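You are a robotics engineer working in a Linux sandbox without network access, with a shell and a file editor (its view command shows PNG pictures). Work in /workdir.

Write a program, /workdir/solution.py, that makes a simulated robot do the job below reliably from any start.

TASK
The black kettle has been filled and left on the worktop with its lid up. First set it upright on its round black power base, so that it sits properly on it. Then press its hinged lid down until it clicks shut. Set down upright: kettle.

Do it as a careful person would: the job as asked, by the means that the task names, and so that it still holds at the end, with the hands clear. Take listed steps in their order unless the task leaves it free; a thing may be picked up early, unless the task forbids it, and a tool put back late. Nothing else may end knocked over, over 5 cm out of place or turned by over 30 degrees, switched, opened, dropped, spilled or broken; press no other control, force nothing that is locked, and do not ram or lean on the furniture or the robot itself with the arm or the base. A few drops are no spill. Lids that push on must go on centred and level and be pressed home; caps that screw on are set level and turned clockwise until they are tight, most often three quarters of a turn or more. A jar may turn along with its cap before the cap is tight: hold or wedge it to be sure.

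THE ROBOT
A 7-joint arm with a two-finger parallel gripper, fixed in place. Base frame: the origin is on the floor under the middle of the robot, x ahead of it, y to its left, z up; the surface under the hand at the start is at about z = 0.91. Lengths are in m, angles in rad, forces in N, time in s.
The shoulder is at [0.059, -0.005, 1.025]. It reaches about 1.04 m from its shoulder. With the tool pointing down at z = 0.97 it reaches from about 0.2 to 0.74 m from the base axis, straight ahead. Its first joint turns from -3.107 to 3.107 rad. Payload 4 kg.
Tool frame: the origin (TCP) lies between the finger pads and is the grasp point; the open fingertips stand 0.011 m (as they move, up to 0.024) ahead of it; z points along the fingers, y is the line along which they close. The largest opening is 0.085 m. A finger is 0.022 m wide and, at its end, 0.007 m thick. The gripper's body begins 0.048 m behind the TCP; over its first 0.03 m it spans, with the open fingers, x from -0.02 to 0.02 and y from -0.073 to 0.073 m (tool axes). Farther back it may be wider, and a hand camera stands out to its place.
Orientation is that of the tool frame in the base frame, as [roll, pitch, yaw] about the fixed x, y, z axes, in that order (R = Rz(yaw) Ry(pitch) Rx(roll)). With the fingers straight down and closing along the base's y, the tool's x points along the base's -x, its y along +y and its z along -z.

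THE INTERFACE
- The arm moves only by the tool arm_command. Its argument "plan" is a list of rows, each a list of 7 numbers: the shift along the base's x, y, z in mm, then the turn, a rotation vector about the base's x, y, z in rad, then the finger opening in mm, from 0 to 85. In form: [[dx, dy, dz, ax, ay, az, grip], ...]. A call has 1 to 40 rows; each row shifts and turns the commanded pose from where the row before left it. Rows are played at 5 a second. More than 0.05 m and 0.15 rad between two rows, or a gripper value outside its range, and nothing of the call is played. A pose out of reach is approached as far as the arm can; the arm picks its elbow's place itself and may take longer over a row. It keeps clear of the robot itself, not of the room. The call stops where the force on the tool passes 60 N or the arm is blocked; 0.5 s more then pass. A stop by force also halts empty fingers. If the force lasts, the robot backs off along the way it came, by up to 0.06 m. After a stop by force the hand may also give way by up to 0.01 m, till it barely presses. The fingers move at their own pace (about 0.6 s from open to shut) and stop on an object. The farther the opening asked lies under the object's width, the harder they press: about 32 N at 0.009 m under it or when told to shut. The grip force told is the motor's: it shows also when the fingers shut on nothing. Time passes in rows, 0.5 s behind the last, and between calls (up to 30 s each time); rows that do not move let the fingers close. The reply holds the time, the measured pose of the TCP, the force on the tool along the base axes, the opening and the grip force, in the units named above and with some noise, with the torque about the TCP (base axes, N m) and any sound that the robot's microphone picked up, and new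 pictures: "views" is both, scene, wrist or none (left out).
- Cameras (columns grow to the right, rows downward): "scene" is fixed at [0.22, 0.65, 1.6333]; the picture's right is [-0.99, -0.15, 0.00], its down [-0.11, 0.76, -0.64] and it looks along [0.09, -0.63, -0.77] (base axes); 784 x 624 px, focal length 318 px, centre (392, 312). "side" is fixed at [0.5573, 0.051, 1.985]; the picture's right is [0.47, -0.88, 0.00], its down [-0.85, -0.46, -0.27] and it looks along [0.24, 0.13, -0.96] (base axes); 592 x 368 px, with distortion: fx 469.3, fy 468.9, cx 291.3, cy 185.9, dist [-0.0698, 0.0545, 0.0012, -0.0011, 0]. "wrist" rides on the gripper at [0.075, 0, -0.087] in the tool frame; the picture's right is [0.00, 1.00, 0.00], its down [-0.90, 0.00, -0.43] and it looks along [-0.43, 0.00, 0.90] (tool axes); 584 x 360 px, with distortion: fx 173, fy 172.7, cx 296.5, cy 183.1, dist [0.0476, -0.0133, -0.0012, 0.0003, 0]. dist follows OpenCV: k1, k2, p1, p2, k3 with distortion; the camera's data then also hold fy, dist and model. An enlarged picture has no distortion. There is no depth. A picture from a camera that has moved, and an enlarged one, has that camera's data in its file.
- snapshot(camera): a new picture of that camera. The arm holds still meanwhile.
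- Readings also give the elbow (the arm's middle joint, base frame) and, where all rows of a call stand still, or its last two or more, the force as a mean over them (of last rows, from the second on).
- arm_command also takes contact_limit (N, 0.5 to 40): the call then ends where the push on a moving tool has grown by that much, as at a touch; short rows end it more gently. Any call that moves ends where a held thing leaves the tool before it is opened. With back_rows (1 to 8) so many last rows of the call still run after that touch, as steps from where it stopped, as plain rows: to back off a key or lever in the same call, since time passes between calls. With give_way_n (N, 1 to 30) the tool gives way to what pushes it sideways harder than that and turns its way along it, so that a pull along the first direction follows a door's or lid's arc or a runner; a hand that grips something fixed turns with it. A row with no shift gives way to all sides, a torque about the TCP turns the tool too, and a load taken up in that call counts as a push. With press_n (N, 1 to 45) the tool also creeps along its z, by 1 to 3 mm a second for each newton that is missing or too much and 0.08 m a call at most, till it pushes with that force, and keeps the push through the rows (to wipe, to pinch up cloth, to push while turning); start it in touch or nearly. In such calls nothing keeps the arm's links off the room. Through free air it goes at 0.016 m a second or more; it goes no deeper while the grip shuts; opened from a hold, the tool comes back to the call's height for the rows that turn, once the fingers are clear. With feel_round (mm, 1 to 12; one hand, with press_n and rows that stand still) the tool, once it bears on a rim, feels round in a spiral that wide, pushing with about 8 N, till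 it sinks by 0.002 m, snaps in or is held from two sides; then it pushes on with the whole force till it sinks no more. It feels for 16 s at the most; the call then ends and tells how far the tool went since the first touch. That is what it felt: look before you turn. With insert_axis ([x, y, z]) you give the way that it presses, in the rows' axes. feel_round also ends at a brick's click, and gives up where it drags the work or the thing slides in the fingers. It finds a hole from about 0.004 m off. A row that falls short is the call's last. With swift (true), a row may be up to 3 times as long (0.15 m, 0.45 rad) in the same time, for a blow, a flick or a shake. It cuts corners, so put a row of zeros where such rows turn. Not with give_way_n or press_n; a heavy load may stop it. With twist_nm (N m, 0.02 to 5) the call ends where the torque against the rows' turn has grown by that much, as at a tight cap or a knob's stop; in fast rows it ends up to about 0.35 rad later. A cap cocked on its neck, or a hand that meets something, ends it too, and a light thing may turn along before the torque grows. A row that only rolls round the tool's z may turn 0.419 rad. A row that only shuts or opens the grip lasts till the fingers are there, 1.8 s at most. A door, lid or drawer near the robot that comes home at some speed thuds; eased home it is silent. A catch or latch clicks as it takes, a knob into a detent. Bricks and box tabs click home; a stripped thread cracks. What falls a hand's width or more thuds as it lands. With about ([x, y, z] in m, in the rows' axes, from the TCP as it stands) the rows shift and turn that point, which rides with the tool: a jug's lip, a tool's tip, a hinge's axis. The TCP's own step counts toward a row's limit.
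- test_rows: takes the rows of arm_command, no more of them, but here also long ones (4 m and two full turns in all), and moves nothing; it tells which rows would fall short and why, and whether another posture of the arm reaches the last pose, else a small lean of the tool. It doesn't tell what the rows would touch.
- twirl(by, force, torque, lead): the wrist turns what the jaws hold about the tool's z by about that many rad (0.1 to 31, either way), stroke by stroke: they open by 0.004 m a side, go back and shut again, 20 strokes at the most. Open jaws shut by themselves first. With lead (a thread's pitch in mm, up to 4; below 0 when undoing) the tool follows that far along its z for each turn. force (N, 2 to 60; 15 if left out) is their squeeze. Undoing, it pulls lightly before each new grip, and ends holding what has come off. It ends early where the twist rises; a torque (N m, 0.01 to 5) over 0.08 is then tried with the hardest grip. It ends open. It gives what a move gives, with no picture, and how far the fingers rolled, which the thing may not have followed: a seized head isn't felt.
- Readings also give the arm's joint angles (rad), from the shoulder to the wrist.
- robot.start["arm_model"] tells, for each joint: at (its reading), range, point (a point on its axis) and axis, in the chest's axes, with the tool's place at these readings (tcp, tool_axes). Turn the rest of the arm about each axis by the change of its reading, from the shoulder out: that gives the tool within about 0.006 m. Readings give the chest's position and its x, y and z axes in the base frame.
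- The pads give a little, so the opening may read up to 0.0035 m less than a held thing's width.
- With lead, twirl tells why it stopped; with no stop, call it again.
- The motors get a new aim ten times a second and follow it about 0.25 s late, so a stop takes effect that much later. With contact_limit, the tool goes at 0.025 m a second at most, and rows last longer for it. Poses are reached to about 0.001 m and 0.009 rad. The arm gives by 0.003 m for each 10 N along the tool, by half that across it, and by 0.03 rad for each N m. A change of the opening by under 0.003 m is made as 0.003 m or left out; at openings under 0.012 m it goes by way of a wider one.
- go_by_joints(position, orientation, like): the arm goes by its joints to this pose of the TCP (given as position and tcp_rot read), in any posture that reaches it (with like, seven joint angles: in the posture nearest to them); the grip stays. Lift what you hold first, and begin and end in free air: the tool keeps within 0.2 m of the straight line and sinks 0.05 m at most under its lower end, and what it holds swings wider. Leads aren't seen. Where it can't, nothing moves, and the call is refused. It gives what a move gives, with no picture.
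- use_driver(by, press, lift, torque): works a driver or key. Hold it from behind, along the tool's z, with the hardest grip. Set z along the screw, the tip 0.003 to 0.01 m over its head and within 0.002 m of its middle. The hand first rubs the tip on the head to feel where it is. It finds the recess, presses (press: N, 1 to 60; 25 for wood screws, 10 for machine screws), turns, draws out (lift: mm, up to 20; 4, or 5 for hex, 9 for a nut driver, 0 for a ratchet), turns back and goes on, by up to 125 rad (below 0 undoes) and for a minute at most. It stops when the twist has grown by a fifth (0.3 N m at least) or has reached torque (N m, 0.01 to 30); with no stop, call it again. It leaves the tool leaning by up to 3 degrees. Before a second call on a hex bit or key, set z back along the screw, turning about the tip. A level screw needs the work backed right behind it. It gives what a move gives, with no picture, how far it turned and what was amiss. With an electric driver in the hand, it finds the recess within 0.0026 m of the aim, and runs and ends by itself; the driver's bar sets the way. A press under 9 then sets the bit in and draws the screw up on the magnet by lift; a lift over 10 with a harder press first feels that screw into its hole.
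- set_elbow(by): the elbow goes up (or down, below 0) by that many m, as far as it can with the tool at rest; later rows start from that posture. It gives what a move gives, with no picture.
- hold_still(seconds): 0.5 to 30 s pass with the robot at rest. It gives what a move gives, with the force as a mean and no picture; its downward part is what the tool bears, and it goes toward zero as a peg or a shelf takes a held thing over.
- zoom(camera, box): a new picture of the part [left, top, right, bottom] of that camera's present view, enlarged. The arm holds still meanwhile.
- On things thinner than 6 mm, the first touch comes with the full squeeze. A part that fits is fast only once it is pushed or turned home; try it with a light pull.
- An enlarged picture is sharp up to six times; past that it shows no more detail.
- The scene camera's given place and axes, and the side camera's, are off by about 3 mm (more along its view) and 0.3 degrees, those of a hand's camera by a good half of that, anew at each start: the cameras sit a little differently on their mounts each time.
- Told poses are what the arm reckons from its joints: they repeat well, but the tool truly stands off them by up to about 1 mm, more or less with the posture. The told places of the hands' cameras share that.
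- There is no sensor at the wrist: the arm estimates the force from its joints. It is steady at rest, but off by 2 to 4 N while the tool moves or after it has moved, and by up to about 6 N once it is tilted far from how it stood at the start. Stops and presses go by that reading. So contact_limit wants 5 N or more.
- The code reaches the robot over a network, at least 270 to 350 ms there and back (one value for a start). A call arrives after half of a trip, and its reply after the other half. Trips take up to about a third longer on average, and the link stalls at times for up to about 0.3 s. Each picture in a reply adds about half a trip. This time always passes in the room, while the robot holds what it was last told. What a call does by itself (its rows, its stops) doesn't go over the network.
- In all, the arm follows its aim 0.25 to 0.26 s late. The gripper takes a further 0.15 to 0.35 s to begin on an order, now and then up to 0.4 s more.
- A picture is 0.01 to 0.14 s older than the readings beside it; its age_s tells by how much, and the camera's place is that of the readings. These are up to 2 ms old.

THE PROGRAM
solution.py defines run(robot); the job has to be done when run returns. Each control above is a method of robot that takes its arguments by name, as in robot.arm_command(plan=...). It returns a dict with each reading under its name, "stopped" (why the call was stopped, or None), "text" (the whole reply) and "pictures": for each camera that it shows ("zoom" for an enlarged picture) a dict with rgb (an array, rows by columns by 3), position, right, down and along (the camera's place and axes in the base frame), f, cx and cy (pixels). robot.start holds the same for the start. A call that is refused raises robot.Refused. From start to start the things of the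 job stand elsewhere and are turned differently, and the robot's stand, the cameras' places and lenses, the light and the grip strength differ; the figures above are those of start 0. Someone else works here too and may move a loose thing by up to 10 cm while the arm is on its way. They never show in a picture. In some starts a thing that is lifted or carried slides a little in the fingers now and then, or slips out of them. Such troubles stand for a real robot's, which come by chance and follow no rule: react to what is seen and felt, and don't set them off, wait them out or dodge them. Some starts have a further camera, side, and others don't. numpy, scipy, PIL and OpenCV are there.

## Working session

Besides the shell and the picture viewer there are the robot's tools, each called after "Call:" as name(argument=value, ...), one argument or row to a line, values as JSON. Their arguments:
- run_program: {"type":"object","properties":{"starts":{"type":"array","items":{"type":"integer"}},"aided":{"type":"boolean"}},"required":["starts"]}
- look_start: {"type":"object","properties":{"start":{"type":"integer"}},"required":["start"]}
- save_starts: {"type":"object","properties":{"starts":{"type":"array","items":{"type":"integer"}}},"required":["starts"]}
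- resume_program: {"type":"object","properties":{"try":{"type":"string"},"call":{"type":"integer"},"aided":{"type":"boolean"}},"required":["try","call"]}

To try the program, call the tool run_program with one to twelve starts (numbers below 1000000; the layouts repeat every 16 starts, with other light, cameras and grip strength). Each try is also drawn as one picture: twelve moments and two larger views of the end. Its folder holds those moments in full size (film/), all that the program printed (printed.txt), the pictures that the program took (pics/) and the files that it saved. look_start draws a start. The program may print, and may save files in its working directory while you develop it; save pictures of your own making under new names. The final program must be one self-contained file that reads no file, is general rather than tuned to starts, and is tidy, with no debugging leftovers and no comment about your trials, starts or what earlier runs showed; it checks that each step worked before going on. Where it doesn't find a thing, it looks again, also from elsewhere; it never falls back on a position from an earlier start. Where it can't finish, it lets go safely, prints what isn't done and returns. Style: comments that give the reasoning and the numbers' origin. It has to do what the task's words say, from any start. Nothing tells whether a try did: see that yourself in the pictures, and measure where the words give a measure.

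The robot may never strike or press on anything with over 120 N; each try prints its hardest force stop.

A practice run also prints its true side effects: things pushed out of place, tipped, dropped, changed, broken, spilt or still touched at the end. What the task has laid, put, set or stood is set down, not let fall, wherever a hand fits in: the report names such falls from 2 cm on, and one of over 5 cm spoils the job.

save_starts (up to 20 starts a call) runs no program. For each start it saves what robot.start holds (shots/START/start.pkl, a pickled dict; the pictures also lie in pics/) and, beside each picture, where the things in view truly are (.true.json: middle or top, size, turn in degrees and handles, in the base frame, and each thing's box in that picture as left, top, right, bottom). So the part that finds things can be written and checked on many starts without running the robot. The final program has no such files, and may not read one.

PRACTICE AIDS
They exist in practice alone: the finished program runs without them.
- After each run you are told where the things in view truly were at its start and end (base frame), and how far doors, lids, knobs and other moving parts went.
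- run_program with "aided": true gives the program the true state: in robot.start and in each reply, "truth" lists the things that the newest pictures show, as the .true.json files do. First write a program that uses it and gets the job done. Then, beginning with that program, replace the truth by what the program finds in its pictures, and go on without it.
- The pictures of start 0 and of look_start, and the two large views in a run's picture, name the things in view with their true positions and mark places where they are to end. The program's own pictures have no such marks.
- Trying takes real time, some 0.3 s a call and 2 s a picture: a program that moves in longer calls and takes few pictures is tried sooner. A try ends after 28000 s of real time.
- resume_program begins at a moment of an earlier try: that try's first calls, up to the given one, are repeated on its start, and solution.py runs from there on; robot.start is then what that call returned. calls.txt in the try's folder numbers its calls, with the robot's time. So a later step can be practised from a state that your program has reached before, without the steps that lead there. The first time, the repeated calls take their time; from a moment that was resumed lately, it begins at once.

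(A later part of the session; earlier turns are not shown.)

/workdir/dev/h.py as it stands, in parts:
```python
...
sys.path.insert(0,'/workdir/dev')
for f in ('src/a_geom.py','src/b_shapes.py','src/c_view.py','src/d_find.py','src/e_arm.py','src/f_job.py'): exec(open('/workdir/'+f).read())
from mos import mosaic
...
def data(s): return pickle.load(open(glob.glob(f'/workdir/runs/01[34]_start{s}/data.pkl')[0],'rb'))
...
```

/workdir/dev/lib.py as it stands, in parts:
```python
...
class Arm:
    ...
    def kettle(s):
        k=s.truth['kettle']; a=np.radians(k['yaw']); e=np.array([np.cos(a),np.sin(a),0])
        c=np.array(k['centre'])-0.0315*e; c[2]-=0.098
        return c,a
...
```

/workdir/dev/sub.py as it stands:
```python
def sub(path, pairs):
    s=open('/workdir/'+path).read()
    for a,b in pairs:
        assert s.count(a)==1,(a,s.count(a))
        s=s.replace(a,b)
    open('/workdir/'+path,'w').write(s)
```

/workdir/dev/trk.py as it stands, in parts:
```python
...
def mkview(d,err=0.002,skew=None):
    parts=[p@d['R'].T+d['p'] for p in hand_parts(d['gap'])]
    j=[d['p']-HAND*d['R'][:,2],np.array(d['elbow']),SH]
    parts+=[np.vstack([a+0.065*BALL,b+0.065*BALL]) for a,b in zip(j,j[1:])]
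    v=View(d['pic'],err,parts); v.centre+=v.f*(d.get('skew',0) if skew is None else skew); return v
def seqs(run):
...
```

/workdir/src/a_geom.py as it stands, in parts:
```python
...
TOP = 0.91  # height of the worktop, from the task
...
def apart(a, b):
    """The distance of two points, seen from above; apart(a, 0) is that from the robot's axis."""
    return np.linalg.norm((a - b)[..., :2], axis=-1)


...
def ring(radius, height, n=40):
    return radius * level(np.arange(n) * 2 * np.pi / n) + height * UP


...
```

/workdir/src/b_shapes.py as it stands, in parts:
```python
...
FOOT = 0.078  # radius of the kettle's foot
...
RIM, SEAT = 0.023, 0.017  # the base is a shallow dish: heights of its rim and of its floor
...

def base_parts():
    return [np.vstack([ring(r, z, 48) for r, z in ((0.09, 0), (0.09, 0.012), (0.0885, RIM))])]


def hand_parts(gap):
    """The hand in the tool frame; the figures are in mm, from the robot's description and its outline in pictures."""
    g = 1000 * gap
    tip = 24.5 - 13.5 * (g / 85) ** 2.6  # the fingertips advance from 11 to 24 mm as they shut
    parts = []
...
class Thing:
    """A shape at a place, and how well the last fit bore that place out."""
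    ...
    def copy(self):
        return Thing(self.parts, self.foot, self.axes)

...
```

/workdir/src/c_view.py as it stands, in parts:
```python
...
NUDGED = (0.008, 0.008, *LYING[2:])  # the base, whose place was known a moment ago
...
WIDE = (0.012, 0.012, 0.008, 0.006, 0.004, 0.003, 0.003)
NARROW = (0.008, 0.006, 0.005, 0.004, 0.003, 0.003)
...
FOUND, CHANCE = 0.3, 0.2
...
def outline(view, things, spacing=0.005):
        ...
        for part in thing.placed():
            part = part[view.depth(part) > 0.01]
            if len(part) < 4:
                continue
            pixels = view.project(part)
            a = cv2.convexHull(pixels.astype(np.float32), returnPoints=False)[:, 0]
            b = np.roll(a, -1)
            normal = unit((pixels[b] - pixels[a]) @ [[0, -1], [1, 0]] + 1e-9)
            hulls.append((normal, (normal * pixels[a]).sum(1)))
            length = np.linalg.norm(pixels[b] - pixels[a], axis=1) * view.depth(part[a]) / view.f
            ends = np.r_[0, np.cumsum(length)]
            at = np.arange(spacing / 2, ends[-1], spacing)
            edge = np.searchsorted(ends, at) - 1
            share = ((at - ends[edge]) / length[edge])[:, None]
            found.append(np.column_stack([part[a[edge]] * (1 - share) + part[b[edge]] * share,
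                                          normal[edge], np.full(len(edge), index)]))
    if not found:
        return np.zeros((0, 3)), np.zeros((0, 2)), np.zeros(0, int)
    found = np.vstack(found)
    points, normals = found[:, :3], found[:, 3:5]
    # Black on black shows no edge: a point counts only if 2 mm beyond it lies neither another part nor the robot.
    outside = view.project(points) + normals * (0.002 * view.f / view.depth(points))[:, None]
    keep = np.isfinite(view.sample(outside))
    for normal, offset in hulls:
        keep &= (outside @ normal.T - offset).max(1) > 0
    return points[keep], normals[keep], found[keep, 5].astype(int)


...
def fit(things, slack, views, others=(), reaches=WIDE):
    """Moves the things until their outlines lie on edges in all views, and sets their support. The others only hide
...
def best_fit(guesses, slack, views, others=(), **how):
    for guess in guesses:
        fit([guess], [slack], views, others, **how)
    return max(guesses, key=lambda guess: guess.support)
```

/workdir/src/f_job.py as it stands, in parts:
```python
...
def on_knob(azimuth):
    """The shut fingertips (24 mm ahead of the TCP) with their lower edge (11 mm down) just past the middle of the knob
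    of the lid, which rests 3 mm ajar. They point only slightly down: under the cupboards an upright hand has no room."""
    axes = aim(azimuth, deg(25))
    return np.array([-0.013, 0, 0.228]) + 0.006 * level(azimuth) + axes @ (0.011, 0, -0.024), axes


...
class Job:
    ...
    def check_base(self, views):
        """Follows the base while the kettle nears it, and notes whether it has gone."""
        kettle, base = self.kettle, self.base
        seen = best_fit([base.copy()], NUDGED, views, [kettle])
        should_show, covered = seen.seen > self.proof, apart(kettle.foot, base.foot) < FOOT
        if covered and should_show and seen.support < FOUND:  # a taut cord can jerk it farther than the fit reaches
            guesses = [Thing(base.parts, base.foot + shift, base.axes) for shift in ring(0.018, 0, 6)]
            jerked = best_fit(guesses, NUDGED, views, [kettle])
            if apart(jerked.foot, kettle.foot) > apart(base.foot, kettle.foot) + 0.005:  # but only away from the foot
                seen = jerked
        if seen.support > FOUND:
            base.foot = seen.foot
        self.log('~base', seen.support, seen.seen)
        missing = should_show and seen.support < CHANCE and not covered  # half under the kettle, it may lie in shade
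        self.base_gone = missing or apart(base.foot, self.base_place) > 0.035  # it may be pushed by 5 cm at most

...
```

```bash
cd /workdir; cat > dev/trk2.py <<'EOF'
exec(open('/workdir/dev/trk.py').read())
HAND=0.3095
def old(view,base,kettle):
    views=[view]
    seen=best_fit([base.copy()],NUDGED,views,[kettle])
    should,cov=seen.seen>25,apart(kettle.foot,base.foot)<FOOT
    if cov and should and seen.support<FOUND:
        j=best_fit([Thing(base.parts,base.foot+s,base.axes) for s in ring(0.018,0,6)],NUDGED,views,[kettle])
        if apart(j.foot,kettle.foot)>apart(base.foot,kettle.foot)+0.005: seen=j
    if seen.support>FOUND: base.foot=seen.foot
    return seen.support
DISC=[ring(0.0885,RIM,48)]
FIX=(1e-4,)*6
def score(view,foot,kettle):
    a,b=Thing(base_parts(),foot,np.eye(3)),Thing(DISC,foot,np.eye(3))
    for t in (a,b): fit([t],[FIX],[view],[kettle],(0.003,))
    return a.support,b.support
def two(view,base,kettle):
    c=[Thing(p,base.foot,base.axes) for p in (base.parts,DISC)]
    for t in c: fit([t],[NUDGED],[view],[kettle])
    sc=[sum(score(view,t.foot,kettle)) for t in c]; k=int(np.argmax(sc))
    if c[k].support>FOUND: base.foot=c[k].foot
    return sc[k]
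def disc(view,base,kettle):
    t=Thing(DISC,base.foot,base.axes); fit([t],[NUDGED],[view],[kettle])
    if t.support>FOUND: base.foot=t.foot
    return t.support
def evaluate(pats,methods,show=8,lay=None):
    tot={m.__name__:[] for m in methods}
    for pat in pats:
      for run in sorted(glob.glob('/workdir/runs/%s*'%pat)):
        if not glob.glob(run+'/data.pkl') or (lay and int(run.split('start')[1])%16 not in lay): continue
        try: S=seqs(run)
        except Exception as e: continue
        for s in S[:3]:
            bases={m.__name__:Thing(base_parts(),s[0]['B']+s[0]['e'],np.eye(3)) for m in methods}; err={k:[] for k in bases}
            for it in s[1:]:
                if apart(it['K'].foot,it['B'])>0.12: continue
                v=mkview(it['d'])
                for m in methods:
                    b=bases[m.__name__]; m(v,b,it['K']); err[m.__name__].append(1000*apart(b.foot,it['B']))
            if not err[methods[0].__name__]: continue
            for k in err: tot[k]+=err[k]
            if max(max(e) for e in err.values())>show: print(run.split('/')[-1],round(s[0]['t']),' | '.join('%s %s'%(k,' '.join('%.0f'%x for x in e[-8:])) for k,e in err.items()),flush=True)
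    for k,e in tot.items(): e=np.array(e); print(k,len(e),'mean %.1f'%e.mean(),'>6:',(e>6).sum(),'>10:',(e>10).sum(),'>20:',(e>20).sum())
if __name__=='__main__': evaluate(sys.argv[1:],[old,two,disc],lay=(2,13,14))
EOF
time python3 dev/trk2.py 06 07
```

```text
060_start317 23 old 5 5 5 3 3 3 5 5 | two 4 5 5 18 18 18 4 4 | disc 4 5 4 18 18 18 18 4
061_start306 23 old 6 6 6 6 6 6 7 7 | two 6 5 6 5 6 5 5 5 | disc 23 23 23 23 23 24 23 23
061_start317 23 old 5 5 5 5 5 5 3 7 | two 5 5 5 5 5 5 5 23 | disc 5 5 5 5 5 5 5 23
063_start125 23 old 2 2 3 3 3 1 1 3 | two 2 2 3 3 3 1 1 0 | disc 20 25 25 25 25 26 27 27
063_start317 177 old 9 9 25 28 | two 2 1 2 2 | disc 2 2 2 2
064_start125 24 old 2 2 1 2 2 2 1 2 | two 2 2 1 2 2 2 1 2 | disc 5 5 23 25 26 26 27 26
064_start221 24 old 1 1 2 2 2 2 2 2 | two 1 1 2 2 3 2 2 2 | disc 1 1 1 1 1 1 3 18
064_start317 24 old 5 10 8 7 7 6 5 4 | two 5 5 5 7 6 5 5 4 | disc 5 5 5 5 5 5 5 5
066_start125 23 old 1 3 3 3 2 2 3 3 | two 1 4 4 3 2 2 1 2 | disc 2 2 2 2 21 25 25 25
066_start317 24 old 4 3 4 7 10 6 4 7 | two 4 4 4 5 5 5 4 5 | disc 4 4 4 5 5 5 4 5
066_start317 220 old 1 3 7 12 | two 2 3 7 12 | disc 2 1 7 12
067_start125 23 old 1 1 8 13 8 9 1 2 | two 2 2 8 13 8 24 27 26 | disc 3 3 5 14 29 33 28 27
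073_start317 23 old 4 4 8 7 10 10 7 8 | two 4 5 5 5 5 5 6 8 | disc 4 5 5 5 5 5 5 5
074_start221 25 old 1 1 2 2 2 2 1 2 | two 1 1 2 2 2 2 18 21 | disc 1 1 1 1 2 2 19 21
074_start333 170 old 2 28 31 | two 3 3 7 | disc 3 3 7
074_start333 253 old 6 22 35 | two 7 13 13 | disc 7 13 13
075_start317 23 old 5 5 5 9 7 6 5 4 | two 4 5 5 5 6 5 4 4 | disc 4 5 5 5 5 5 4 5
075_start333 254 old 5 5 5 5 7 10 9 6 | two 5 5 5 5 7 5 7 5 | disc 5 5 5 5 5 5 5 5
076_start125 24 old 2 2 3 3 0 1 2 3 | two 2 2 1 2 0 1 1 2 | disc 2 2 1 1 22 26 26 26
076_start221 25 old 1 1 2 2 5 2 2 2 | two 1 1 2 2 16 21 1 2 | disc 1 1 1 1 17 21 20 20
076_start317 24 old 4 4 4 5 6 6 31 31 | two 4 5 5 5 6 6 6 5 | disc 5 5 5 5 5 5 6 5
076_start317 183 old 4 4 5 4 7 8 6 5 | two 5 5 5 5 5 5 5 5 | disc 5 4 5 5 5 5 5 5
077_start125 184 old 6 3 6 6 | two 6 3 6 6 | disc 2 20 22 22
077_start125 330 old 9 9 8 | two 6 8 8 | disc 6 7 7
077_start221 24 old 2 2 2 2 2 2 2 2 | two 2 2 2 2 2 2 2 2 | disc 2 2 2 2 2 2 19 20
077_start221 208 old 3 2 2 2 2 | two 3 2 2 2 2 | disc 3 19 20 20 20
077_start306 24 old 6 6 6 6 5 5 5 6 | two 6 6 5 6 5 5 5 5 | disc 23 23 23 23 24 24 24 24
077_start333 23 old 3 4 5 7 8 8 7 28 | two 3 3 3 4 5 4 3 3 | disc 3 3 3 3 4 3 3 3
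077_start333 198 old 4 5 32 33 30 | two 4 3 10 11 3 | disc 3 3 10 11 3
077_start333 284 old 2 28 30 31 30 30 | two 3 3 5 6 6 6 | disc 3 3 5 6 6 6
078_start317 23 old 4 5 7 7 8 11 8 6 | two 4 5 7 7 8 5 7 5 | disc 5 5 5 5 5 5 5 5
078_start333 23 old 3 3 3 17 19 17 20 29 | two 3 3 3 3 3 5 3 3 | disc 3 3 3 3 3 3 3 3
old 660 mean 4.3 >6: 104 >10: 28 >20: 18
two 660 mean 3.6 >6: 55 >10: 17 >20: 6
disc 660 mean 5.2 >6: 83 >10: 72 >20: 53
real	0m59.634s
user	0m58.240s
sys	0m1.327s
```

```bash
cd /workdir; cat > /tmp/e.py <<'EOF'
exec(open('dev/sub.py').read())
sub('src/c_view.py',[
("hulls.append((normal, (normal * pixels[a]).sum(1)))","hulls.append((normal, (normal * pixels[a]).sum(1), part[:, 2].max()))"),
("""    for normal, offset in hulls:
        keep &= (outside @ normal.T - offset).max(1) > 0
""","""    for normal, offset, top in hulls:
        keep &= ((outside @ normal.T - offset).max(1) > 0) | (top < TOP + 0.001 < points[:, 2])
""".replace("(top < TOP + 0.001 < points[:, 2])","(top < TOP + 0.001) & (points[:, 2] > TOP + 0.001)"))])
EOF
python3 /tmp/e.py; cat > dev/trk3.py <<'EOF'
exec(open('/workdir/dev/trk2.py').read().split("if __name__")[0])
BOTH=[ring(0.09,0,48),ring(0.0885,RIM,48)]
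def mk(name,reaches,jerk,found=FOUND):
    def f(view,base,kettle):
        views=[view]
        seen=best_fit([Thing(BOTH,base.foot,base.axes)],NUDGED,views,[kettle],reaches=reaches)
        should,cov=seen.seen>25,apart(kettle.foot,base.foot)<FOOT
        if jerk and cov and should and seen.support<found:
            j=best_fit([Thing(BOTH,base.foot+s,base.axes) for s in ring(0.018,0,6)],NUDGED,views,[kettle],reaches=reaches)
            if apart(j.foot,kettle.foot)>apart(base.foot,kettle.foot)+0.005: seen=j
        if seen.support>found: base.foot=seen.foot
        return seen.support
    f.__name__=name; return f
if __name__=='__main__': evaluate(sys.argv[1:],[old,mk('W',WIDE,1),mk('N',NARROW,1),mk('W25',WIDE,1,0.25)],lay=(2,13,14),show=9)
EOF
time python3 dev/trk3.py 06 07
```

```text
061_start317 23 old 5 5 5 5 5 5 3 7 | W 5 5 5 5 5 5 5 23 | N 5 5 5 5 5 5 5 23 | W25 5 5 5 5 5 5 5 23
063_start317 177 old 9 9 25 28 | W 2 2 2 2 | N 2 2 2 2 | W25 2 2 2 2
064_start317 24 old 5 10 8 7 7 6 5 4 | W 5 5 5 5 5 5 5 5 | N 5 5 5 5 5 5 5 5 | W25 5 5 5 5 5 5 5 5
066_start317 24 old 4 3 4 7 10 6 4 7 | W 4 4 4 5 5 5 4 5 | N 4 4 4 5 5 5 4 5 | W25 4 4 4 5 5 5 4 5
066_start317 220 old 1 3 7 12 | W 2 2 7 13 | N 2 2 7 13 | W25 2 2 7 13
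067_start125 23 old 1 1 8 13 8 9 1 2 | W 3 3 8 13 8 2 1 2 | N 3 3 8 13 8 24 26 26 | W25 2 2 8 13 8 9 1 1
073_start317 23 old 4 4 8 7 10 10 7 8 | W 4 4 5 5 5 5 5 5 | N 4 4 5 5 5 5 5 5 | W25 4 4 5 5 5 5 5 5
074_start333 170 old 2 28 31 | W 3 3 7 | N 3 3 7 | W25 3 3 7
074_start333 253 old 6 22 35 | W 7 13 13 | N 7 13 13 | W25 7 13 13
075_start333 254 old 5 5 5 5 7 10 9 6 | W 5 5 5 5 5 5 6 5 | N 5 5 5 5 5 5 6 5 | W25 5 5 5 5 5 5 6 5
076_start221 25 old 1 1 2 2 5 2 2 2 | W 1 1 1 1 13 6 3 2 | N 1 1 1 1 16 27 21 20 | W25 1 1 1 1 13 6 3 2
076_start317 24 old 4 4 4 5 6 6 31 31 | W 5 5 5 5 5 5 6 5 | N 5 5 5 5 5 5 6 5 | W25 5 5 5 5 5 5 6 5
077_start125 330 old 9 9 8 | W 7 8 8 | N 7 8 8 | W25 7 8 8
077_start221 24 old 2 2 2 2 2 2 2 2 | W 2 2 2 2 2 2 19 20 | N 2 2 2 2 2 2 19 20 | W25 2 2 2 2 2 2 19 20
077_start333 23 old 3 4 5 7 8 8 7 28 | W 3 3 3 3 4 4 3 3 | N 3 3 3 3 4 4 3 3 | W25 3 3 3 3 4 4 3 3
077_start333 198 old 4 5 32 33 30 | W 3 3 11 11 3 | N 3 3 10 11 3 | W25 3 3 11 11 3
077_start333 284 old 2 28 30 31 30 30 | W 3 4 6 6 6 6 | N 3 4 6 6 6 6 | W25 3 4 6 6 6 6
078_start317 23 old 4 5 7 7 8 11 8 6 | W 5 5 5 5 5 5 5 5 | N 5 5 5 5 5 5 5 5 | W25 5 5 5 5 5 5 5 5
078_start333 23 old 3 3 3 17 19 17 20 29 | W 3 3 3 3 3 3 3 3 | N 3 3 3 3 3 3 3 3 | W25 3 3 3 3 3 3 3 3
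old 660 mean 4.3 >6: 104 >10: 28 >20: 18
W 660 mean 3.4 >6: 39 >10: 10 >20: 2
N 660 mean 3.6 >6: 46 >10: 16 >20: 8
W25 660 mean 3.4 >6: 40 >10: 10 >20: 2
real	1m2.576s
user	1m1.083s
sys	0m1.407s
```

```bash
cd /workdir; cat > dev/trk4.py <<'EOF'
exec(open('/workdir/dev/trk3.py').read().split("if __name__")[0])
def mk2(name,margin,away):
    def f(view,base,kettle):
        views=[view]
        seen=best_fit([Thing(BOTH,base.foot,base.axes)],NUDGED,views,[kettle])
        should,cov=seen.seen>25,apart(kettle.foot,base.foot)<FOOT
        if cov and should:
            j=best_fit([Thing(BOTH,base.foot+s,base.axes) for s in ring(0.018,0,6)],NUDGED,views,[kettle])
            if j.support>seen.support+margin and (not away or apart(j.foot,kettle.foot)>apart(base.foot,kettle.foot)+0.005): seen=j
        if seen.support>FOUND: base.foot=seen.foot
        return seen.support
    f.__name__=name; return f
if __name__=='__main__': evaluate(sys.argv[1:],[mk('W',WIDE,1),mk2('A05',0.05,0),mk2('A10',0.1,0),mk2('B0',0.0,1)],lay=(2,13,14),show=9)
EOF
time python3 dev/trk4.py 06 07
```

```text
Traceback (most recent call last):
  File "/workdir/dev/trk4.py", line 1, in <module>
    exec(open('/workdir/dev/trk3.py').read().split("if __name__")[0])
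    ~~~~^^^^^^^^^^^^^^^^^^^^^^^^^^^^^^^^^^^^^^^^^^^^^^^^^^^^^^^^^^^^^
  File "<string>", line 1
    exec(open('/workdir/dev/trk2.py').read().split("
                                                   ^
SyntaxError: unterminated string literal (detected at line 1)

real	0m0.034s
user	0m0.022s
sys	0m0.009s
```

```bash
cd /workdir; for r in runs/0[3-6]*; do [ -f $r/data.pkl ] && echo -n "${r#runs/} "; done | fold -w 200
```

```text
030_start16 030_start17 030_start20 030_start21 030_start22 030_start25 034_start21 034_start27 034_start28 034_start31 035_start18 035_start29 035_start30 035_start37 036_start32 036_start35 036_star
t39 036_start40 036_start41 036_start42 037_start40 037_start43 037_start52 038_start101 038_start102 038_start103 038_start104 038_start105 038_start106 038_start107 038_start108 039_start109 039_sta
rt110 039_start111 039_start112 039_start113 039_start114 039_start115 039_start116 042_start0 042_start13 042_start2 043_start109 043_start13 044_start13 044_start14 044_start2 044_start45 045_start1
4 045_start34 045_start46 045_start61 045_start62 046_start112 047_start112 048_start112 049_start112 050_start118 050_start119 050_start121 050_start124 050_start125 050_start129 051_start40 051_star
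t43 054_start221 054_start224 055_start221 056_start224 057_start112 057_start125 057_start221 057_start224 060_start317 061_start306 061_start317 062_start125 062_start221 062_start317 063_start125 0
63_start317 064_start125 064_start13 064_start221 064_start317 065_start306 065_start308 065_start310 065_start311 065_start318 065_start320 066_start125 066_start308 066_start311 066_start317 067_sta
rt125 067_start308 067_start311 067_start317 
```

```bash
cd /workdir; sed -i "s/^if __name__=='__main__':/if RUN==__file__:/" dev/trk2.py dev/trk3.py dev/trk4.py; python3 - <<'EOF'
import re
for n,p in ((3,2),(4,3)):
    f='/workdir/dev/trk%d.py'%n; L=open(f).read().split('\n')
    L[0]="exec(open('/workdir/dev/trk%d.py').read().split('\\nif '+'RUN')[0])"%p
    open(f,'w').write('\n'.join(L).replace('if RUN==__file__:','if RUN:'))
f='/workdir/dev/trk2.py'; s=open(f).read().replace('if RUN==__file__:','if RUN:').replace('HAND=0.3095','HAND=0.3095; RUN=True'); open(f,'w').write(s)
EOF
time python3 dev/trk4.py 06 07
```

```text
061_start317 23 W 5 5 5 5 5 5 5 23 | A05 5 5 5 5 5 5 5 6 | A10 5 5 5 5 5 5 5 6 | B0 5 5 5 5 5 5 5 23
066_start317 220 W 2 2 7 13 | A05 2 2 7 13 | A10 2 2 7 13 | B0 2 2 7 13
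067_start125 23 W 3 3 8 13 8 2 1 2 | A05 3 3 8 13 8 2 1 2 | A10 3 3 8 13 8 2 1 2 | B0 3 3 8 9 4 3 1 2
074_start317 244 W 2 5 7 | A05 2 5 7 | A10 2 5 7 | B0 2 5 15
074_start333 253 W 7 13 13 | A05 7 13 13 | A10 7 13 13 | B0 7 13 13
076_start221 25 W 1 1 1 1 13 6 3 2 | A05 1 1 1 1 13 2 2 2 | A10 1 1 1 1 13 2 2 2 | B0 1 1 1 1 13 2 2 2
077_start125 184 W 6 3 5 5 | A05 6 3 5 5 | A10 6 3 5 5 | B0 9 4 6 5
077_start221 24 W 2 2 2 2 2 2 19 20 | A05 2 2 2 2 2 2 2 2 | A10 2 2 2 2 2 2 2 2 | B0 2 2 2 2 2 2 2 2
077_start333 198 W 3 3 11 11 3 | A05 3 3 11 11 3 | A10 3 3 11 11 3 | B0 3 3 32 12 4
077_start333 284 W 3 4 6 6 6 6 | A05 3 29 30 7 6 6 | A10 3 4 6 6 6 6 | B0 3 29 30 7 6 6
W 660 mean 3.4 >6: 39 >10: 10 >20: 2
A05 660 mean 3.4 >6: 39 >10: 9 >20: 2
A10 660 mean 3.3 >6: 37 >10: 7 >20: 0
B0 660 mean 3.5 >6: 40 >10: 10 >20: 4
real	4m4.247s
user	4m1.775s
sys	0m2.280s
```

```bash
cd /workdir; cat > dev/trk5.py <<'EOF'
exec(open('/workdir/dev/trk4.py').read().split('\nif '+'RUN')[0])
def hyb(view,base,kettle):
    views=[view]
    cov=apart(kettle.foot,base.foot)<FOOT
    parts=BOTH if cov else base.parts
    seen=best_fit([Thing(parts,base.foot,base.axes)],NUDGED,views,[kettle])
    if cov and seen.seen>25:
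        j=best_fit([Thing(parts,base.foot+s,base.axes) for s in ring(0.018,0,6)],NUDGED,views,[kettle])
        if j.support>seen.support+0.1: seen=j
    if seen.support>FOUND: base.foot=seen.foot
if RUN: evaluate(sys.argv[1:],[old,hyb],lay=(0,1,3,4,5,6,7,8,9,10,11,12,15),show=6)
EOF
(time python3 dev/trk5.py 036 037 038 039 > /tmp/a.txt 2>&1) & (python3 dev/trk5.py 04 05 06 > /tmp/b.txt 2>&1); wait; cat /tmp/a.txt /tmp/b.txt
```

```text
036_start40 97 old 8 9 8 8 | hyb 8 10 8 7
037_start40 102 old 9 11 9 8 8 8 | hyb 9 9 8 8 8 8
old 48 mean 3.8 >6: 10 >10: 1 >20: 0
hyb 48 mean 3.6 >6: 10 >10: 0 >20: 0
051_start40 315 old 7 7 8 8 | hyb 7 7 8 8
054_start224 23 old 8 8 14 15 14 15 15 15 | hyb 7 8 14 15 14 14 14 15
054_start224 155 old 5 6 6 6 | hyb 5 6 6 6
054_start224 240 old 6 6 6 6 6 6 6 6 | hyb 6 6 6 6 6 5 5 5
057_start224 23 old 3 7 8 8 | hyb 3 7 8 8
old 90 mean 4.4 >6: 22 >10: 6 >20: 0
hyb 90 mean 4.3 >6: 19 >10: 6 >20: 0
real	0m10.105s
user	0m6.873s
sys	0m0.618s
```

```bash
cd /workdir; cp src_v12y/*.py src/; cat > /tmp/e.py <<'EOF'
exec(open('dev/sub.py').read())
sub('src/c_view.py',[
("            hulls.append((normal, (normal * pixels[a]).sum(1)))\n",
"""            if part[:, 2].max() > TOP + 0.001:  # what lies flat on the worktop hides nothing
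                hulls.append((normal, (normal * pixels[a]).sum(1)))
""")])
sub('src/b_shapes.py',[
("""def base_parts():
    return [np.vstack([ring(r, z, 48) for r, z in ((0.09, 0), (0.09, 0.012), (0.0885, RIM))])]
""",
"""def base_parts():
    return [np.vstack([ring(r, z, 48) for r, z in ((0.09, 0), (0.09, 0.012), (0.0885, RIM))])]


def base_edges():
    \"\"\"The base as two flat discs, so that the near side of its rim counts as an edge too.\"\"\"
    return [ring(0.09, 0, 48), ring(0.0885, RIM, 48)]
""")])
sub('src/f_job.py',[
("""        kettle, base = self.kettle, self.base
        seen = best_fit([base.copy()], NUDGED, views, [kettle])
        should_show, covered = seen.seen > self.proof, apart(kettle.foot, base.foot) < FOOT
        if covered and should_show and seen.support < FOUND:  # a taut cord can jerk it farther than the fit reaches
            guesses = [Thing(base.parts, base.foot + shift, base.axes) for shift in ring(0.018, 0, 6)]
            jerked = best_fit(guesses, NUDGED, views, [kettle])
            if apart(jerked.foot, kettle.foot) > apart(base.foot, kettle.foot) + 0.005:  # but only away from the foot
                seen = jerked
""",
"""        kettle, base = self.kettle, self.base
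        # With only its near side in view, its rim and its lower edge are easily mixed up, unless both are fitted.
        covered = apart(kettle.foot, base.foot) < FOOT
        parts = base_edges() if covered else base.parts
        seen = best_fit([Thing(parts, base.foot, base.axes)], NUDGED, views, [kettle])
        should_show = seen.seen > self.proof
        if covered and should_show and self.sweeping:  # a taut cord can jerk it farther than the fit reaches
            guesses = [Thing(parts, base.foot + shift, base.axes) for shift in ring(0.018, 0, 6)]
            jerked = best_fit(guesses, NUDGED, views, [kettle])
            if jerked.support > seen.support + 0.1:  # half of what stray edges can give
                seen = jerked
"""),
("""    \"\"\"The shut fingertips (24 mm ahead of the TCP) with their lower edge (11 mm down) just past the middle of the knob
    of the lid, which rests 3 mm ajar. They point only slightly down: under the cupboards an upright hand has no room.\"\"\"
""",
"""    \"\"\"The shut fingertips (24 mm ahead of the TCP) with their lower edge (11 mm down) just past the middle of the knob
    of the lid, which rests 3 mm ajar. They point only slightly down: the cupboards leave an upright hand no room.\"\"\"
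""")])
EOF
python3 /tmp/e.py; sh dev/build.sh; cp -r src src_v15
```

```text
(no output)
```

Call:
run_program(
  starts=[333,221,125,29,45,61],
  aided=true,
)

```text
start 333: the program ran to its end; ended at 225 s after 115 calls; force stops 0; side effects: none; picture: runs/079_start333/film.png
truly, at the start (base frame, m): kettle middle [0.68, 0.1, 1.008], turned 157.0 degrees; kettle base top [0.887, -0.221, 0.927], turned 52.0 degrees; kettle lid middle [0.659, 0.108, 1.166], turned to 81.9 degrees (shut 0.0, open 82.0); hob power key middle [0.367, -0.063, 0.916], slid to -0.0 (shut 0.0, open 0.002); hob minus key middle [0.339, -0.091, 0.916], slid to -0.0 (shut 0.0, open 0.002); hob plus key middle [0.31, -0.12, 0.916], slid to -0.0 (shut 0.0, open 0.002); hob one zone key middle [0.268, -0.162, 0.916], slid to -0.0 (shut 0.0, open 0.002); pan lid middle [0.438, -0.269, 1.021], turned -135.0 degrees; hob two zone key middle [0.24, -0.19, 0.916], slid to -0.0 (shut 0.0, open 0.002); hob three zone key middle [0.211, -0.218, 0.916], slid to -0.0 (shut 0.0, open 0.002); saucepan middle [0.422, -0.322, 0.967], turned -107.0 degrees; hob four zone key middle [0.183, -0.247, 0.916], slid to -0.0 (shut 0.0, open 0.002); kettle switch middle [0.695, 0.198, 0.932], turned to -0.0 degrees (shut 0.0, open 14.0); pan lid middle [0.643, -0.325, 1.031], turned -135.0 degrees
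truly, at the end (base frame, m): kettle middle [0.894, -0.177, 1.029], turned 121.0 degrees; kettle base top [0.887, -0.221, 0.927], turned 52.0 degrees; kettle lid middle [0.873, -0.164, 1.187], turned to 81.8 degrees (shut 0.0, open 82.0)
truly, parts that move: kettle lid turns from 0 (shut) to 82 (open) degrees: 81.9 at the start, 81.7 to 82 on the way, 81.8 at the end; hob power key slides from 0 (shut) to 2 (open) mm: -0 at the start, -0 to -0 on the way, -0 at the end; hob minus key slides from 0 (shut) to 2 (open) mm: -0 at the start, -0 to -0 on the way, -0 at the end; hob plus key slides from 0 (shut) to 2 (open) mm: -0 at the start, -0 to -0 on the way, -0 at the end; hob one zone key slides from 0 (shut) to 2 (open) mm: -0 at the start, -0 to -0 on the way, -0 at the end; hob two zone key slides from 0 (shut) to 2 (open) mm: -0 at the start, -0 to -0 on the way, -0 at the end; hob three zone key slides from 0 (shut) to 2 (open) mm: -0 at the start, -0 to -0 on the way, -0 at the end; hob four zone key slides from 0 (shut) to 2 (open) mm: -0 at the start, -0 to -0 on the way, -0 at the end
Not done: setting the kettle on its base and pressing its lid shut (the kettle or its base is nowhere in sight).

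start 221: the program ran to its end; ended at 791 s after 313 calls; force stops 0; side effects: stew pan was pushed out of place; picture: runs/079_start221/film.png
truly, at the start (base frame, m): kettle middle [0.68, 0.1, 1.008], turned 157.0 degrees; kettle base top [0.887, -0.221, 0.927], turned 52.0 degrees; kettle lid middle [0.659, 0.108, 1.166], turned to 81.9 degrees (shut 0.0, open 82.0); hob power key middle [0.367, -0.063, 0.916], slid to -0.0 (shut 0.0, open 0.002); hob minus key middle [0.339, -0.091, 0.916], slid to -0.0 (shut 0.0, open 0.002); pan lid middle [0.438, -0.269, 1.021], turned -135.0 degrees; hob plus key middle [0.31, -0.12, 0.916], slid to -0.0 (shut 0.0, open 0.002); kettle switch middle [0.695, 0.198, 0.932], turned to -0.0 degrees (shut 0.0, open 14.0); saucepan middle [0.422, -0.322, 0.967], turned -107.0 degrees; pan lid middle [0.643, -0.325, 1.031], turned -135.0 degrees; stew pan middle [0.643, -0.325, 0.964], turned -135.0 degrees; kettle cord middle [0.868, -0.204, 1.018]
truly, at the end (base frame, m): kettle middle [0.875, -0.217, 1.027], turned 145.0 degrees; kettle base top [0.895, -0.245, 0.927], turned 73.0 degrees; kettle lid middle [0.848, -0.208, 1.184], turned to 81.8 degrees (shut 0.0, open 82.0); pan lid middle [0.438, -0.269, 1.021], turned -135.0 degrees; pan lid middle [0.707, -0.329, 1.031], turned -149.0 degrees; saucepan middle [0.422, -0.322, 0.967], turned -107.0 degrees; stew pan middle [0.705, -0.326, 0.964], turned -145.0 degrees; kettle cord middle [0.87, -0.269, 1.023]; pan lid middle [0.442, -0.555, 1.051], turned -135.0 degrees; kettle plug middle [0.981, -0.254, 1.2], turned -135.0 degrees
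truly, parts that move: kettle lid turns from 0 (shut) to 82 (open) degrees: 81.9 at the start, 81.8 to 82 on the way, 81.8 at the end; hob power key slides from 0 (shut) to 2 (open) mm: -0 at the start, -0 to -0 on the way, -0 at the end; hob minus key slides from 0 (shut) to 2 (open) mm: -0 at the start, -0 to -0 on the way, -0 at the end; hob plus key slides from 0 (shut) to 2 (open) mm: -0 at the start, -0 to -0 on the way, -0 at the end; kettle switch turns from 0 (shut) to 14 (open) degrees: -0 at the start, -0 to -0 on the way, 0 at the end; kettle socket switch turns from 0 (shut) to 16 (open) degrees: 16 at the start, 16 to 16 on the way, 16 at the end; toaster browning dial turns from 0 (shut) to 250 (open) degrees: 100 at the start, 100 to 100 on the way, 100 at the end; dryer water tank slides from 0 (shut) to 260 (open) mm: 0 at the start, 0 to 0 on the way, 0 at the end
Not done: setting the kettle on its base and pressing its lid shut (too many attempts).

start 125: the program ran to its end; ended at 1028 s after 485 calls; force stops 0; side effects: stew pan was pushed out of place; picture: runs/079_start125/film.png
truly, at the start (base frame, m): kettle middle [0.68, 0.1, 1.008], turned 157.0 degrees; kettle base top [0.887, -0.221, 0.927], turned 52.0 degrees; kettle lid middle [0.659, 0.108, 1.166], turned to 81.9 degrees (shut 0.0, open 82.0); hob power key middle [0.367, -0.063, 0.916], slid to -0.0 (shut 0.0, open 0.002); hob minus key middle [0.339, -0.091, 0.916], slid to -0.0 (shut 0.0, open 0.002); hob plus key middle [0.31, -0.12, 0.916], slid to -0.0 (shut 0.0, open 0.002); hob one zone key middle [0.268, -0.162, 0.916], slid to -0.0 (shut 0.0, open 0.002); pan lid middle [0.438, -0.269, 1.021], turned -135.0 degrees; hob two zone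 key middle [0.24, -0.19, 0.916], slid to -0.0 (shut 0.0, open 0.002); hob three zone key middle [0.211, -0.218, 0.916], slid to -0.0 (shut 0.0, open 0.002); saucepan middle [0.422, -0.322, 0.967], turned -107.0 degrees; dryer dial middle [0.371, -0.043, 0.762], turned to 0.0 degrees (shut 0.0, open 300.0); hob four zone key middle [0.183, -0.247, 0.916], slid to -0.0 (shut 0.0, open 0.002); kettle switch middle [0.695, 0.198, 0.932], turned to -0.0 degrees (shut 0.0, open 14.0); pan lid middle [0.643, -0.325, 1.031], turned -135.0 degrees
truly, at the end (base frame, m): kettle middle [0.793, -0.021, 1.008], turned 123.0 degrees; kettle base top [0.924, -0.191, 0.927], turned 50.0 degrees; kettle lid middle [0.781, -0.003, 1.166], turned to 82.0 degrees (shut 0.0, open 82.0); kettle cord middle [0.875, -0.151, 1.069]; kettle switch middle [0.861, 0.052, 0.932], turned to 0.0 degrees (shut 0.0, open 14.0); pan lid middle [0.69, -0.281, 1.031], turned -146.0 degrees
truly, parts that move: kettle lid turns from 0 (shut) to 82 (open) degrees: 81.9 at the start, 81.6 to 82 on the way, 82 at the end; hob power key slides from 0 (shut) to 2 (open) mm: -0 at the start, -0 to -0 on the way, -0 at the end; hob minus key slides from 0 (shut) to 2 (open) mm: -0 at the start, -0 to -0 on the way, -0 at the end; hob plus key slides from 0 (shut) to 2 (open) mm: -0 at the start, -0 to -0 on the way, -0 at the end; hob one zone key slides from 0 (shut) to 2 (open) mm: -0 at the start, -0 to -0 on the way, -0 at the end; hob two zone key slides from 0 (shut) to 2 (open) mm: -0 at the start, -0 to -0 on the way, -0 at the end; hob three zone key slides from 0 (shut) to 2 (open) mm: -0 at the start, -0 to -0 on the way, -0 at the end; dryer dial turns from 0 (shut) to 300 (open) degrees: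 0 at the start, 0 to 0 on the way, 0 at the end
Not done: setting the kettle on its base and pressing its lid shut (too many attempts).

start 29: the program ran to its end; ended at 468 s after 222 calls; force stops 0; side effects: none; picture: runs/079_start29/film.png
truly, at the start (base frame, m): kettle middle [0.68, 0.1, 1.008], turned 157.0 degrees; kettle base top [0.887, -0.221, 0.927], turned 52.0 degrees; kettle lid middle [0.659, 0.108, 1.166], turned to 81.9 degrees (shut 0.0, open 82.0); hob power key middle [0.367, -0.063, 0.916], slid to -0.0 (shut 0.0, open 0.002); hob minus key middle [0.339, -0.091, 0.916], slid to -0.0 (shut 0.0, open 0.002); hob plus key middle [0.31, -0.12, 0.916], slid to -0.0 (shut 0.0, open 0.002); hob one zone key middle [0.268, -0.162, 0.916], slid to -0.0 (shut 0.0, open 0.002); pan lid middle [0.438, -0.269, 1.021], turned -135.0 degrees; hob two zone key middle [0.24, -0.19, 0.916], slid to -0.0 (shut 0.0, open 0.002); hob three zone key middle [0.211, -0.218, 0.916], slid to -0.0 (shut 0.0, open 0.002); saucepan middle [0.422, -0.322, 0.967], turned -107.0 degrees; dryer dial middle [0.371, -0.043, 0.762], turned to 0.0 degrees (shut 0.0, open 300.0); hob four zone key middle [0.183, -0.247, 0.916], slid to -0.0 (shut 0.0, open 0.002); kettle switch middle [0.695, 0.198, 0.932], turned to -0.0 degrees (shut 0.0, open 14.0); pan lid middle [0.643, -0.325, 1.031], turned -135.0 degrees
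truly, at the end (base frame, m): kettle middle [0.871, -0.219, 1.024], turned 146.0 degrees; kettle base top [0.897, -0.243, 0.927], turned 73.0 degrees; kettle lid middle [0.894, -0.235, 1.125], turned to -0.0 degrees (shut 0.0, open 82.0); pan lid middle [0.64, -0.312, 1.031], turned -142.0 degrees; pan lid middle [0.438, -0.269, 1.021], turned -135.0 degrees
truly, parts that move: kettle lid turns from 0 (shut) to 82 (open) degrees: 81.9 at the start, -0 to 82 on the way, -0 at the end; hob power key slides from 0 (shut) to 2 (open) mm: -0 at the start, -0 to -0 on the way, -0 at the end; hob minus key slides from 0 (shut) to 2 (open) mm: -0 at the start, -0 to -0 on the way, -0 at the end; hob plus key slides from 0 (shut) to 2 (open) mm: -0 at the start, -0 to -0 on the way, -0 at the end; hob one zone key slides from 0 (shut) to 2 (open) mm: -0 at the start, -0 to -0 on the way, -0 at the end; hob two zone key slides from 0 (shut) to 2 (open) mm: -0 at the start, -0 to -0 on the way, -0 at the end; hob three zone key slides from 0 (shut) to 2 (open) mm: -0 at the start, -0 to -0 on the way, -0 at the end; dryer dial turns from 0 (shut) to 300 (open) degrees: 0 at the start, 0 to 0 on the way, 0 at the end
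Done: the kettle sits on its base, and its lid has clicked shut.

start 45: the program ran to its end; ended at 923 s after 485 calls; force stops 0; side effects: none; picture: runs/079_start45/film.png
truly, at the start (base frame, m): kettle middle [0.68, 0.1, 1.008], turned 157.0 degrees; kettle base top [0.887, -0.221, 0.927], turned 52.0 degrees; kettle lid middle [0.659, 0.108, 1.166], turned to 81.9 degrees (shut 0.0, open 82.0); hob power key middle [0.367, -0.063, 0.916], slid to -0.0 (shut 0.0, open 0.002); hob minus key middle [0.339, -0.091, 0.916], slid to -0.0 (shut 0.0, open 0.002); hob plus key middle [0.31, -0.12, 0.916], slid to -0.0 (shut 0.0, open 0.002); hob one zone key middle [0.268, -0.162, 0.916], slid to -0.0 (shut 0.0, open 0.002); pan lid middle [0.438, -0.269, 1.021], turned -135.0 degrees; hob two zone key middle [0.24, -0.19, 0.916], slid to -0.0 (shut 0.0, open 0.002); hob three zone key middle [0.211, -0.218, 0.916], slid to -0.0 (shut 0.0, open 0.002); saucepan middle [0.422, -0.322, 0.967], turned -107.0 degrees; dryer dial middle [0.371, -0.043, 0.762], turned to 0.0 degrees (shut 0.0, open 300.0); hob four zone key middle [0.183, -0.247, 0.916], slid to -0.0 (shut 0.0, open 0.002); kettle switch middle [0.695, 0.198, 0.932], turned to -0.0 degrees (shut 0.0, open 14.0); pan lid middle [0.643, -0.325, 1.031], turned -135.0 degrees
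truly, at the end (base frame, m): kettle middle [0.885, -0.21, 1.024], turned 105.0 degrees; kettle base top [0.895, -0.245, 0.927], turned 79.0 degrees; kettle lid middle [0.892, -0.237, 1.125], turned to -0.0 degrees (shut 0.0, open 82.0); pan lid middle [0.644, -0.325, 1.031], turned -135.0 degrees; pan lid middle [0.438, -0.269, 1.021], turned -135.0 degrees
truly, parts that move: kettle lid turns from 0 (shut) to 82 (open) degrees: 81.9 at the start, -0 to 81.9 on the way, -0 at the end; hob power key slides from 0 (shut) to 2 (open) mm: -0 at the start, -0 to -0 on the way, -0 at the end; hob minus key slides from 0 (shut) to 2 (open) mm: -0 at the start, -0 to -0 on the way, -0 at the end; hob plus key slides from 0 (shut) to 2 (open) mm: -0 at the start, -0 to -0 on the way, -0 at the end; hob one zone key slides from 0 (shut) to 2 (open) mm: -0 at the start, -0 to -0 on the way, -0 at the end; hob two zone key slides from 0 (shut) to 2 (open) mm: -0 at the start, -0 to -0 on the way, -0 at the end; hob three zone key slides from 0 (shut) to 2 (open) mm: -0 at the start, -0 to -0 on the way, -0 at the end; dryer dial turns from 0 (shut) to 300 (open) degrees: 0 at the start, 0 to 0 on the way, 0 at the end
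Done: the kettle sits on its base, and its lid has clicked shut.

start 61: the program ran to its end; ended at 253 s after 131 calls; force stops 0; side effects: none; picture: runs/079_start61/film.png
truly, at the start (base frame, m): kettle middle [0.68, 0.1, 1.008], turned 157.0 degrees; kettle base top [0.887, -0.221, 0.927], turned 52.0 degrees; kettle lid middle [0.659, 0.108, 1.166], turned to 81.9 degrees (shut 0.0, open 82.0); hob power key middle [0.367, -0.063, 0.916], slid to -0.0 (shut 0.0, open 0.002); hob minus key middle [0.339, -0.091, 0.916], slid to -0.0 (shut 0.0, open 0.002); hob plus key middle [0.31, -0.12, 0.916], slid to -0.0 (shut 0.0, open 0.002); hob one zone key middle [0.268, -0.162, 0.916], slid to -0.0 (shut 0.0, open 0.002); pan lid middle [0.438, -0.269, 1.021], turned -135.0 degrees; hob two zone key middle [0.24, -0.19, 0.916], slid to -0.0 (shut 0.0, open 0.002); hob three zone key middle [0.211, -0.218, 0.916], slid to -0.0 (shut 0.0, open 0.002); dryer power button middle [0.323, -0.094, 0.795], slid to -0.0 (shut 0.0, open 0.003); saucepan middle [0.422, -0.322, 0.967], turned -107.0 degrees; dryer dial middle [0.371, -0.043, 0.762], turned to 0.0 degrees (shut 0.0, open 300.0); hob four zone key middle [0.183, -0.247, 0.916], slid to -0.0 (shut 0.0, open 0.002); dryer start button middle [0.323, -0.094, 0.75], slid to -0.0 (shut 0.0, open 0.003); kettle switch middle [0.695, 0.198, 0.932], turned to -0.0 degrees (shut 0.0, open 14.0)
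truly, at the end (base frame, m): kettle middle [0.86, -0.198, 1.024], turned 138.0 degrees; kettle base top [0.886, -0.223, 0.927], turned 71.0 degrees; kettle lid middle [0.881, -0.217, 1.125], turned to -0.0 degrees (shut 0.0, open 82.0); pan lid middle [0.438, -0.269, 1.021], turned -135.0 degrees; pan lid middle [0.643, -0.325, 1.031], turned -135.0 degrees
truly, parts that move: kettle lid turns from 0 (shut) to 82 (open) degrees: 81.9 at the start, -0 to 81.9 on the way, -0 at the end; hob power key slides from 0 (shut) to 2 (open) mm: -0 at the start, -0 to -0 on the way, -0 at the end; hob minus key slides from 0 (shut) to 2 (open) mm: -0 at the start, -0 to -0 on the way, -0 at the end; hob plus key slides from 0 (shut) to 2 (open) mm: -0 at the start, -0 to -0 on the way, -0 at the end; hob one zone key slides from 0 (shut) to 2 (open) mm: -0 at the start, -0 to -0 on the way, -0 at the end; hob two zone key slides from 0 (shut) to 2 (open) mm: -0 at the start, -0 to -0 on the way, -0 at the end; hob three zone key slides from 0 (shut) to 2 (open) mm: -0 at the start, -0 to -0 on the way, -0 at the end; dryer power button slides from 0 (shut) to 3 (open) mm: -0 at the start, -0 to -0 on the way, -0 at the end
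Done: the kettle sits on its base, and its lid has clicked shut.
```

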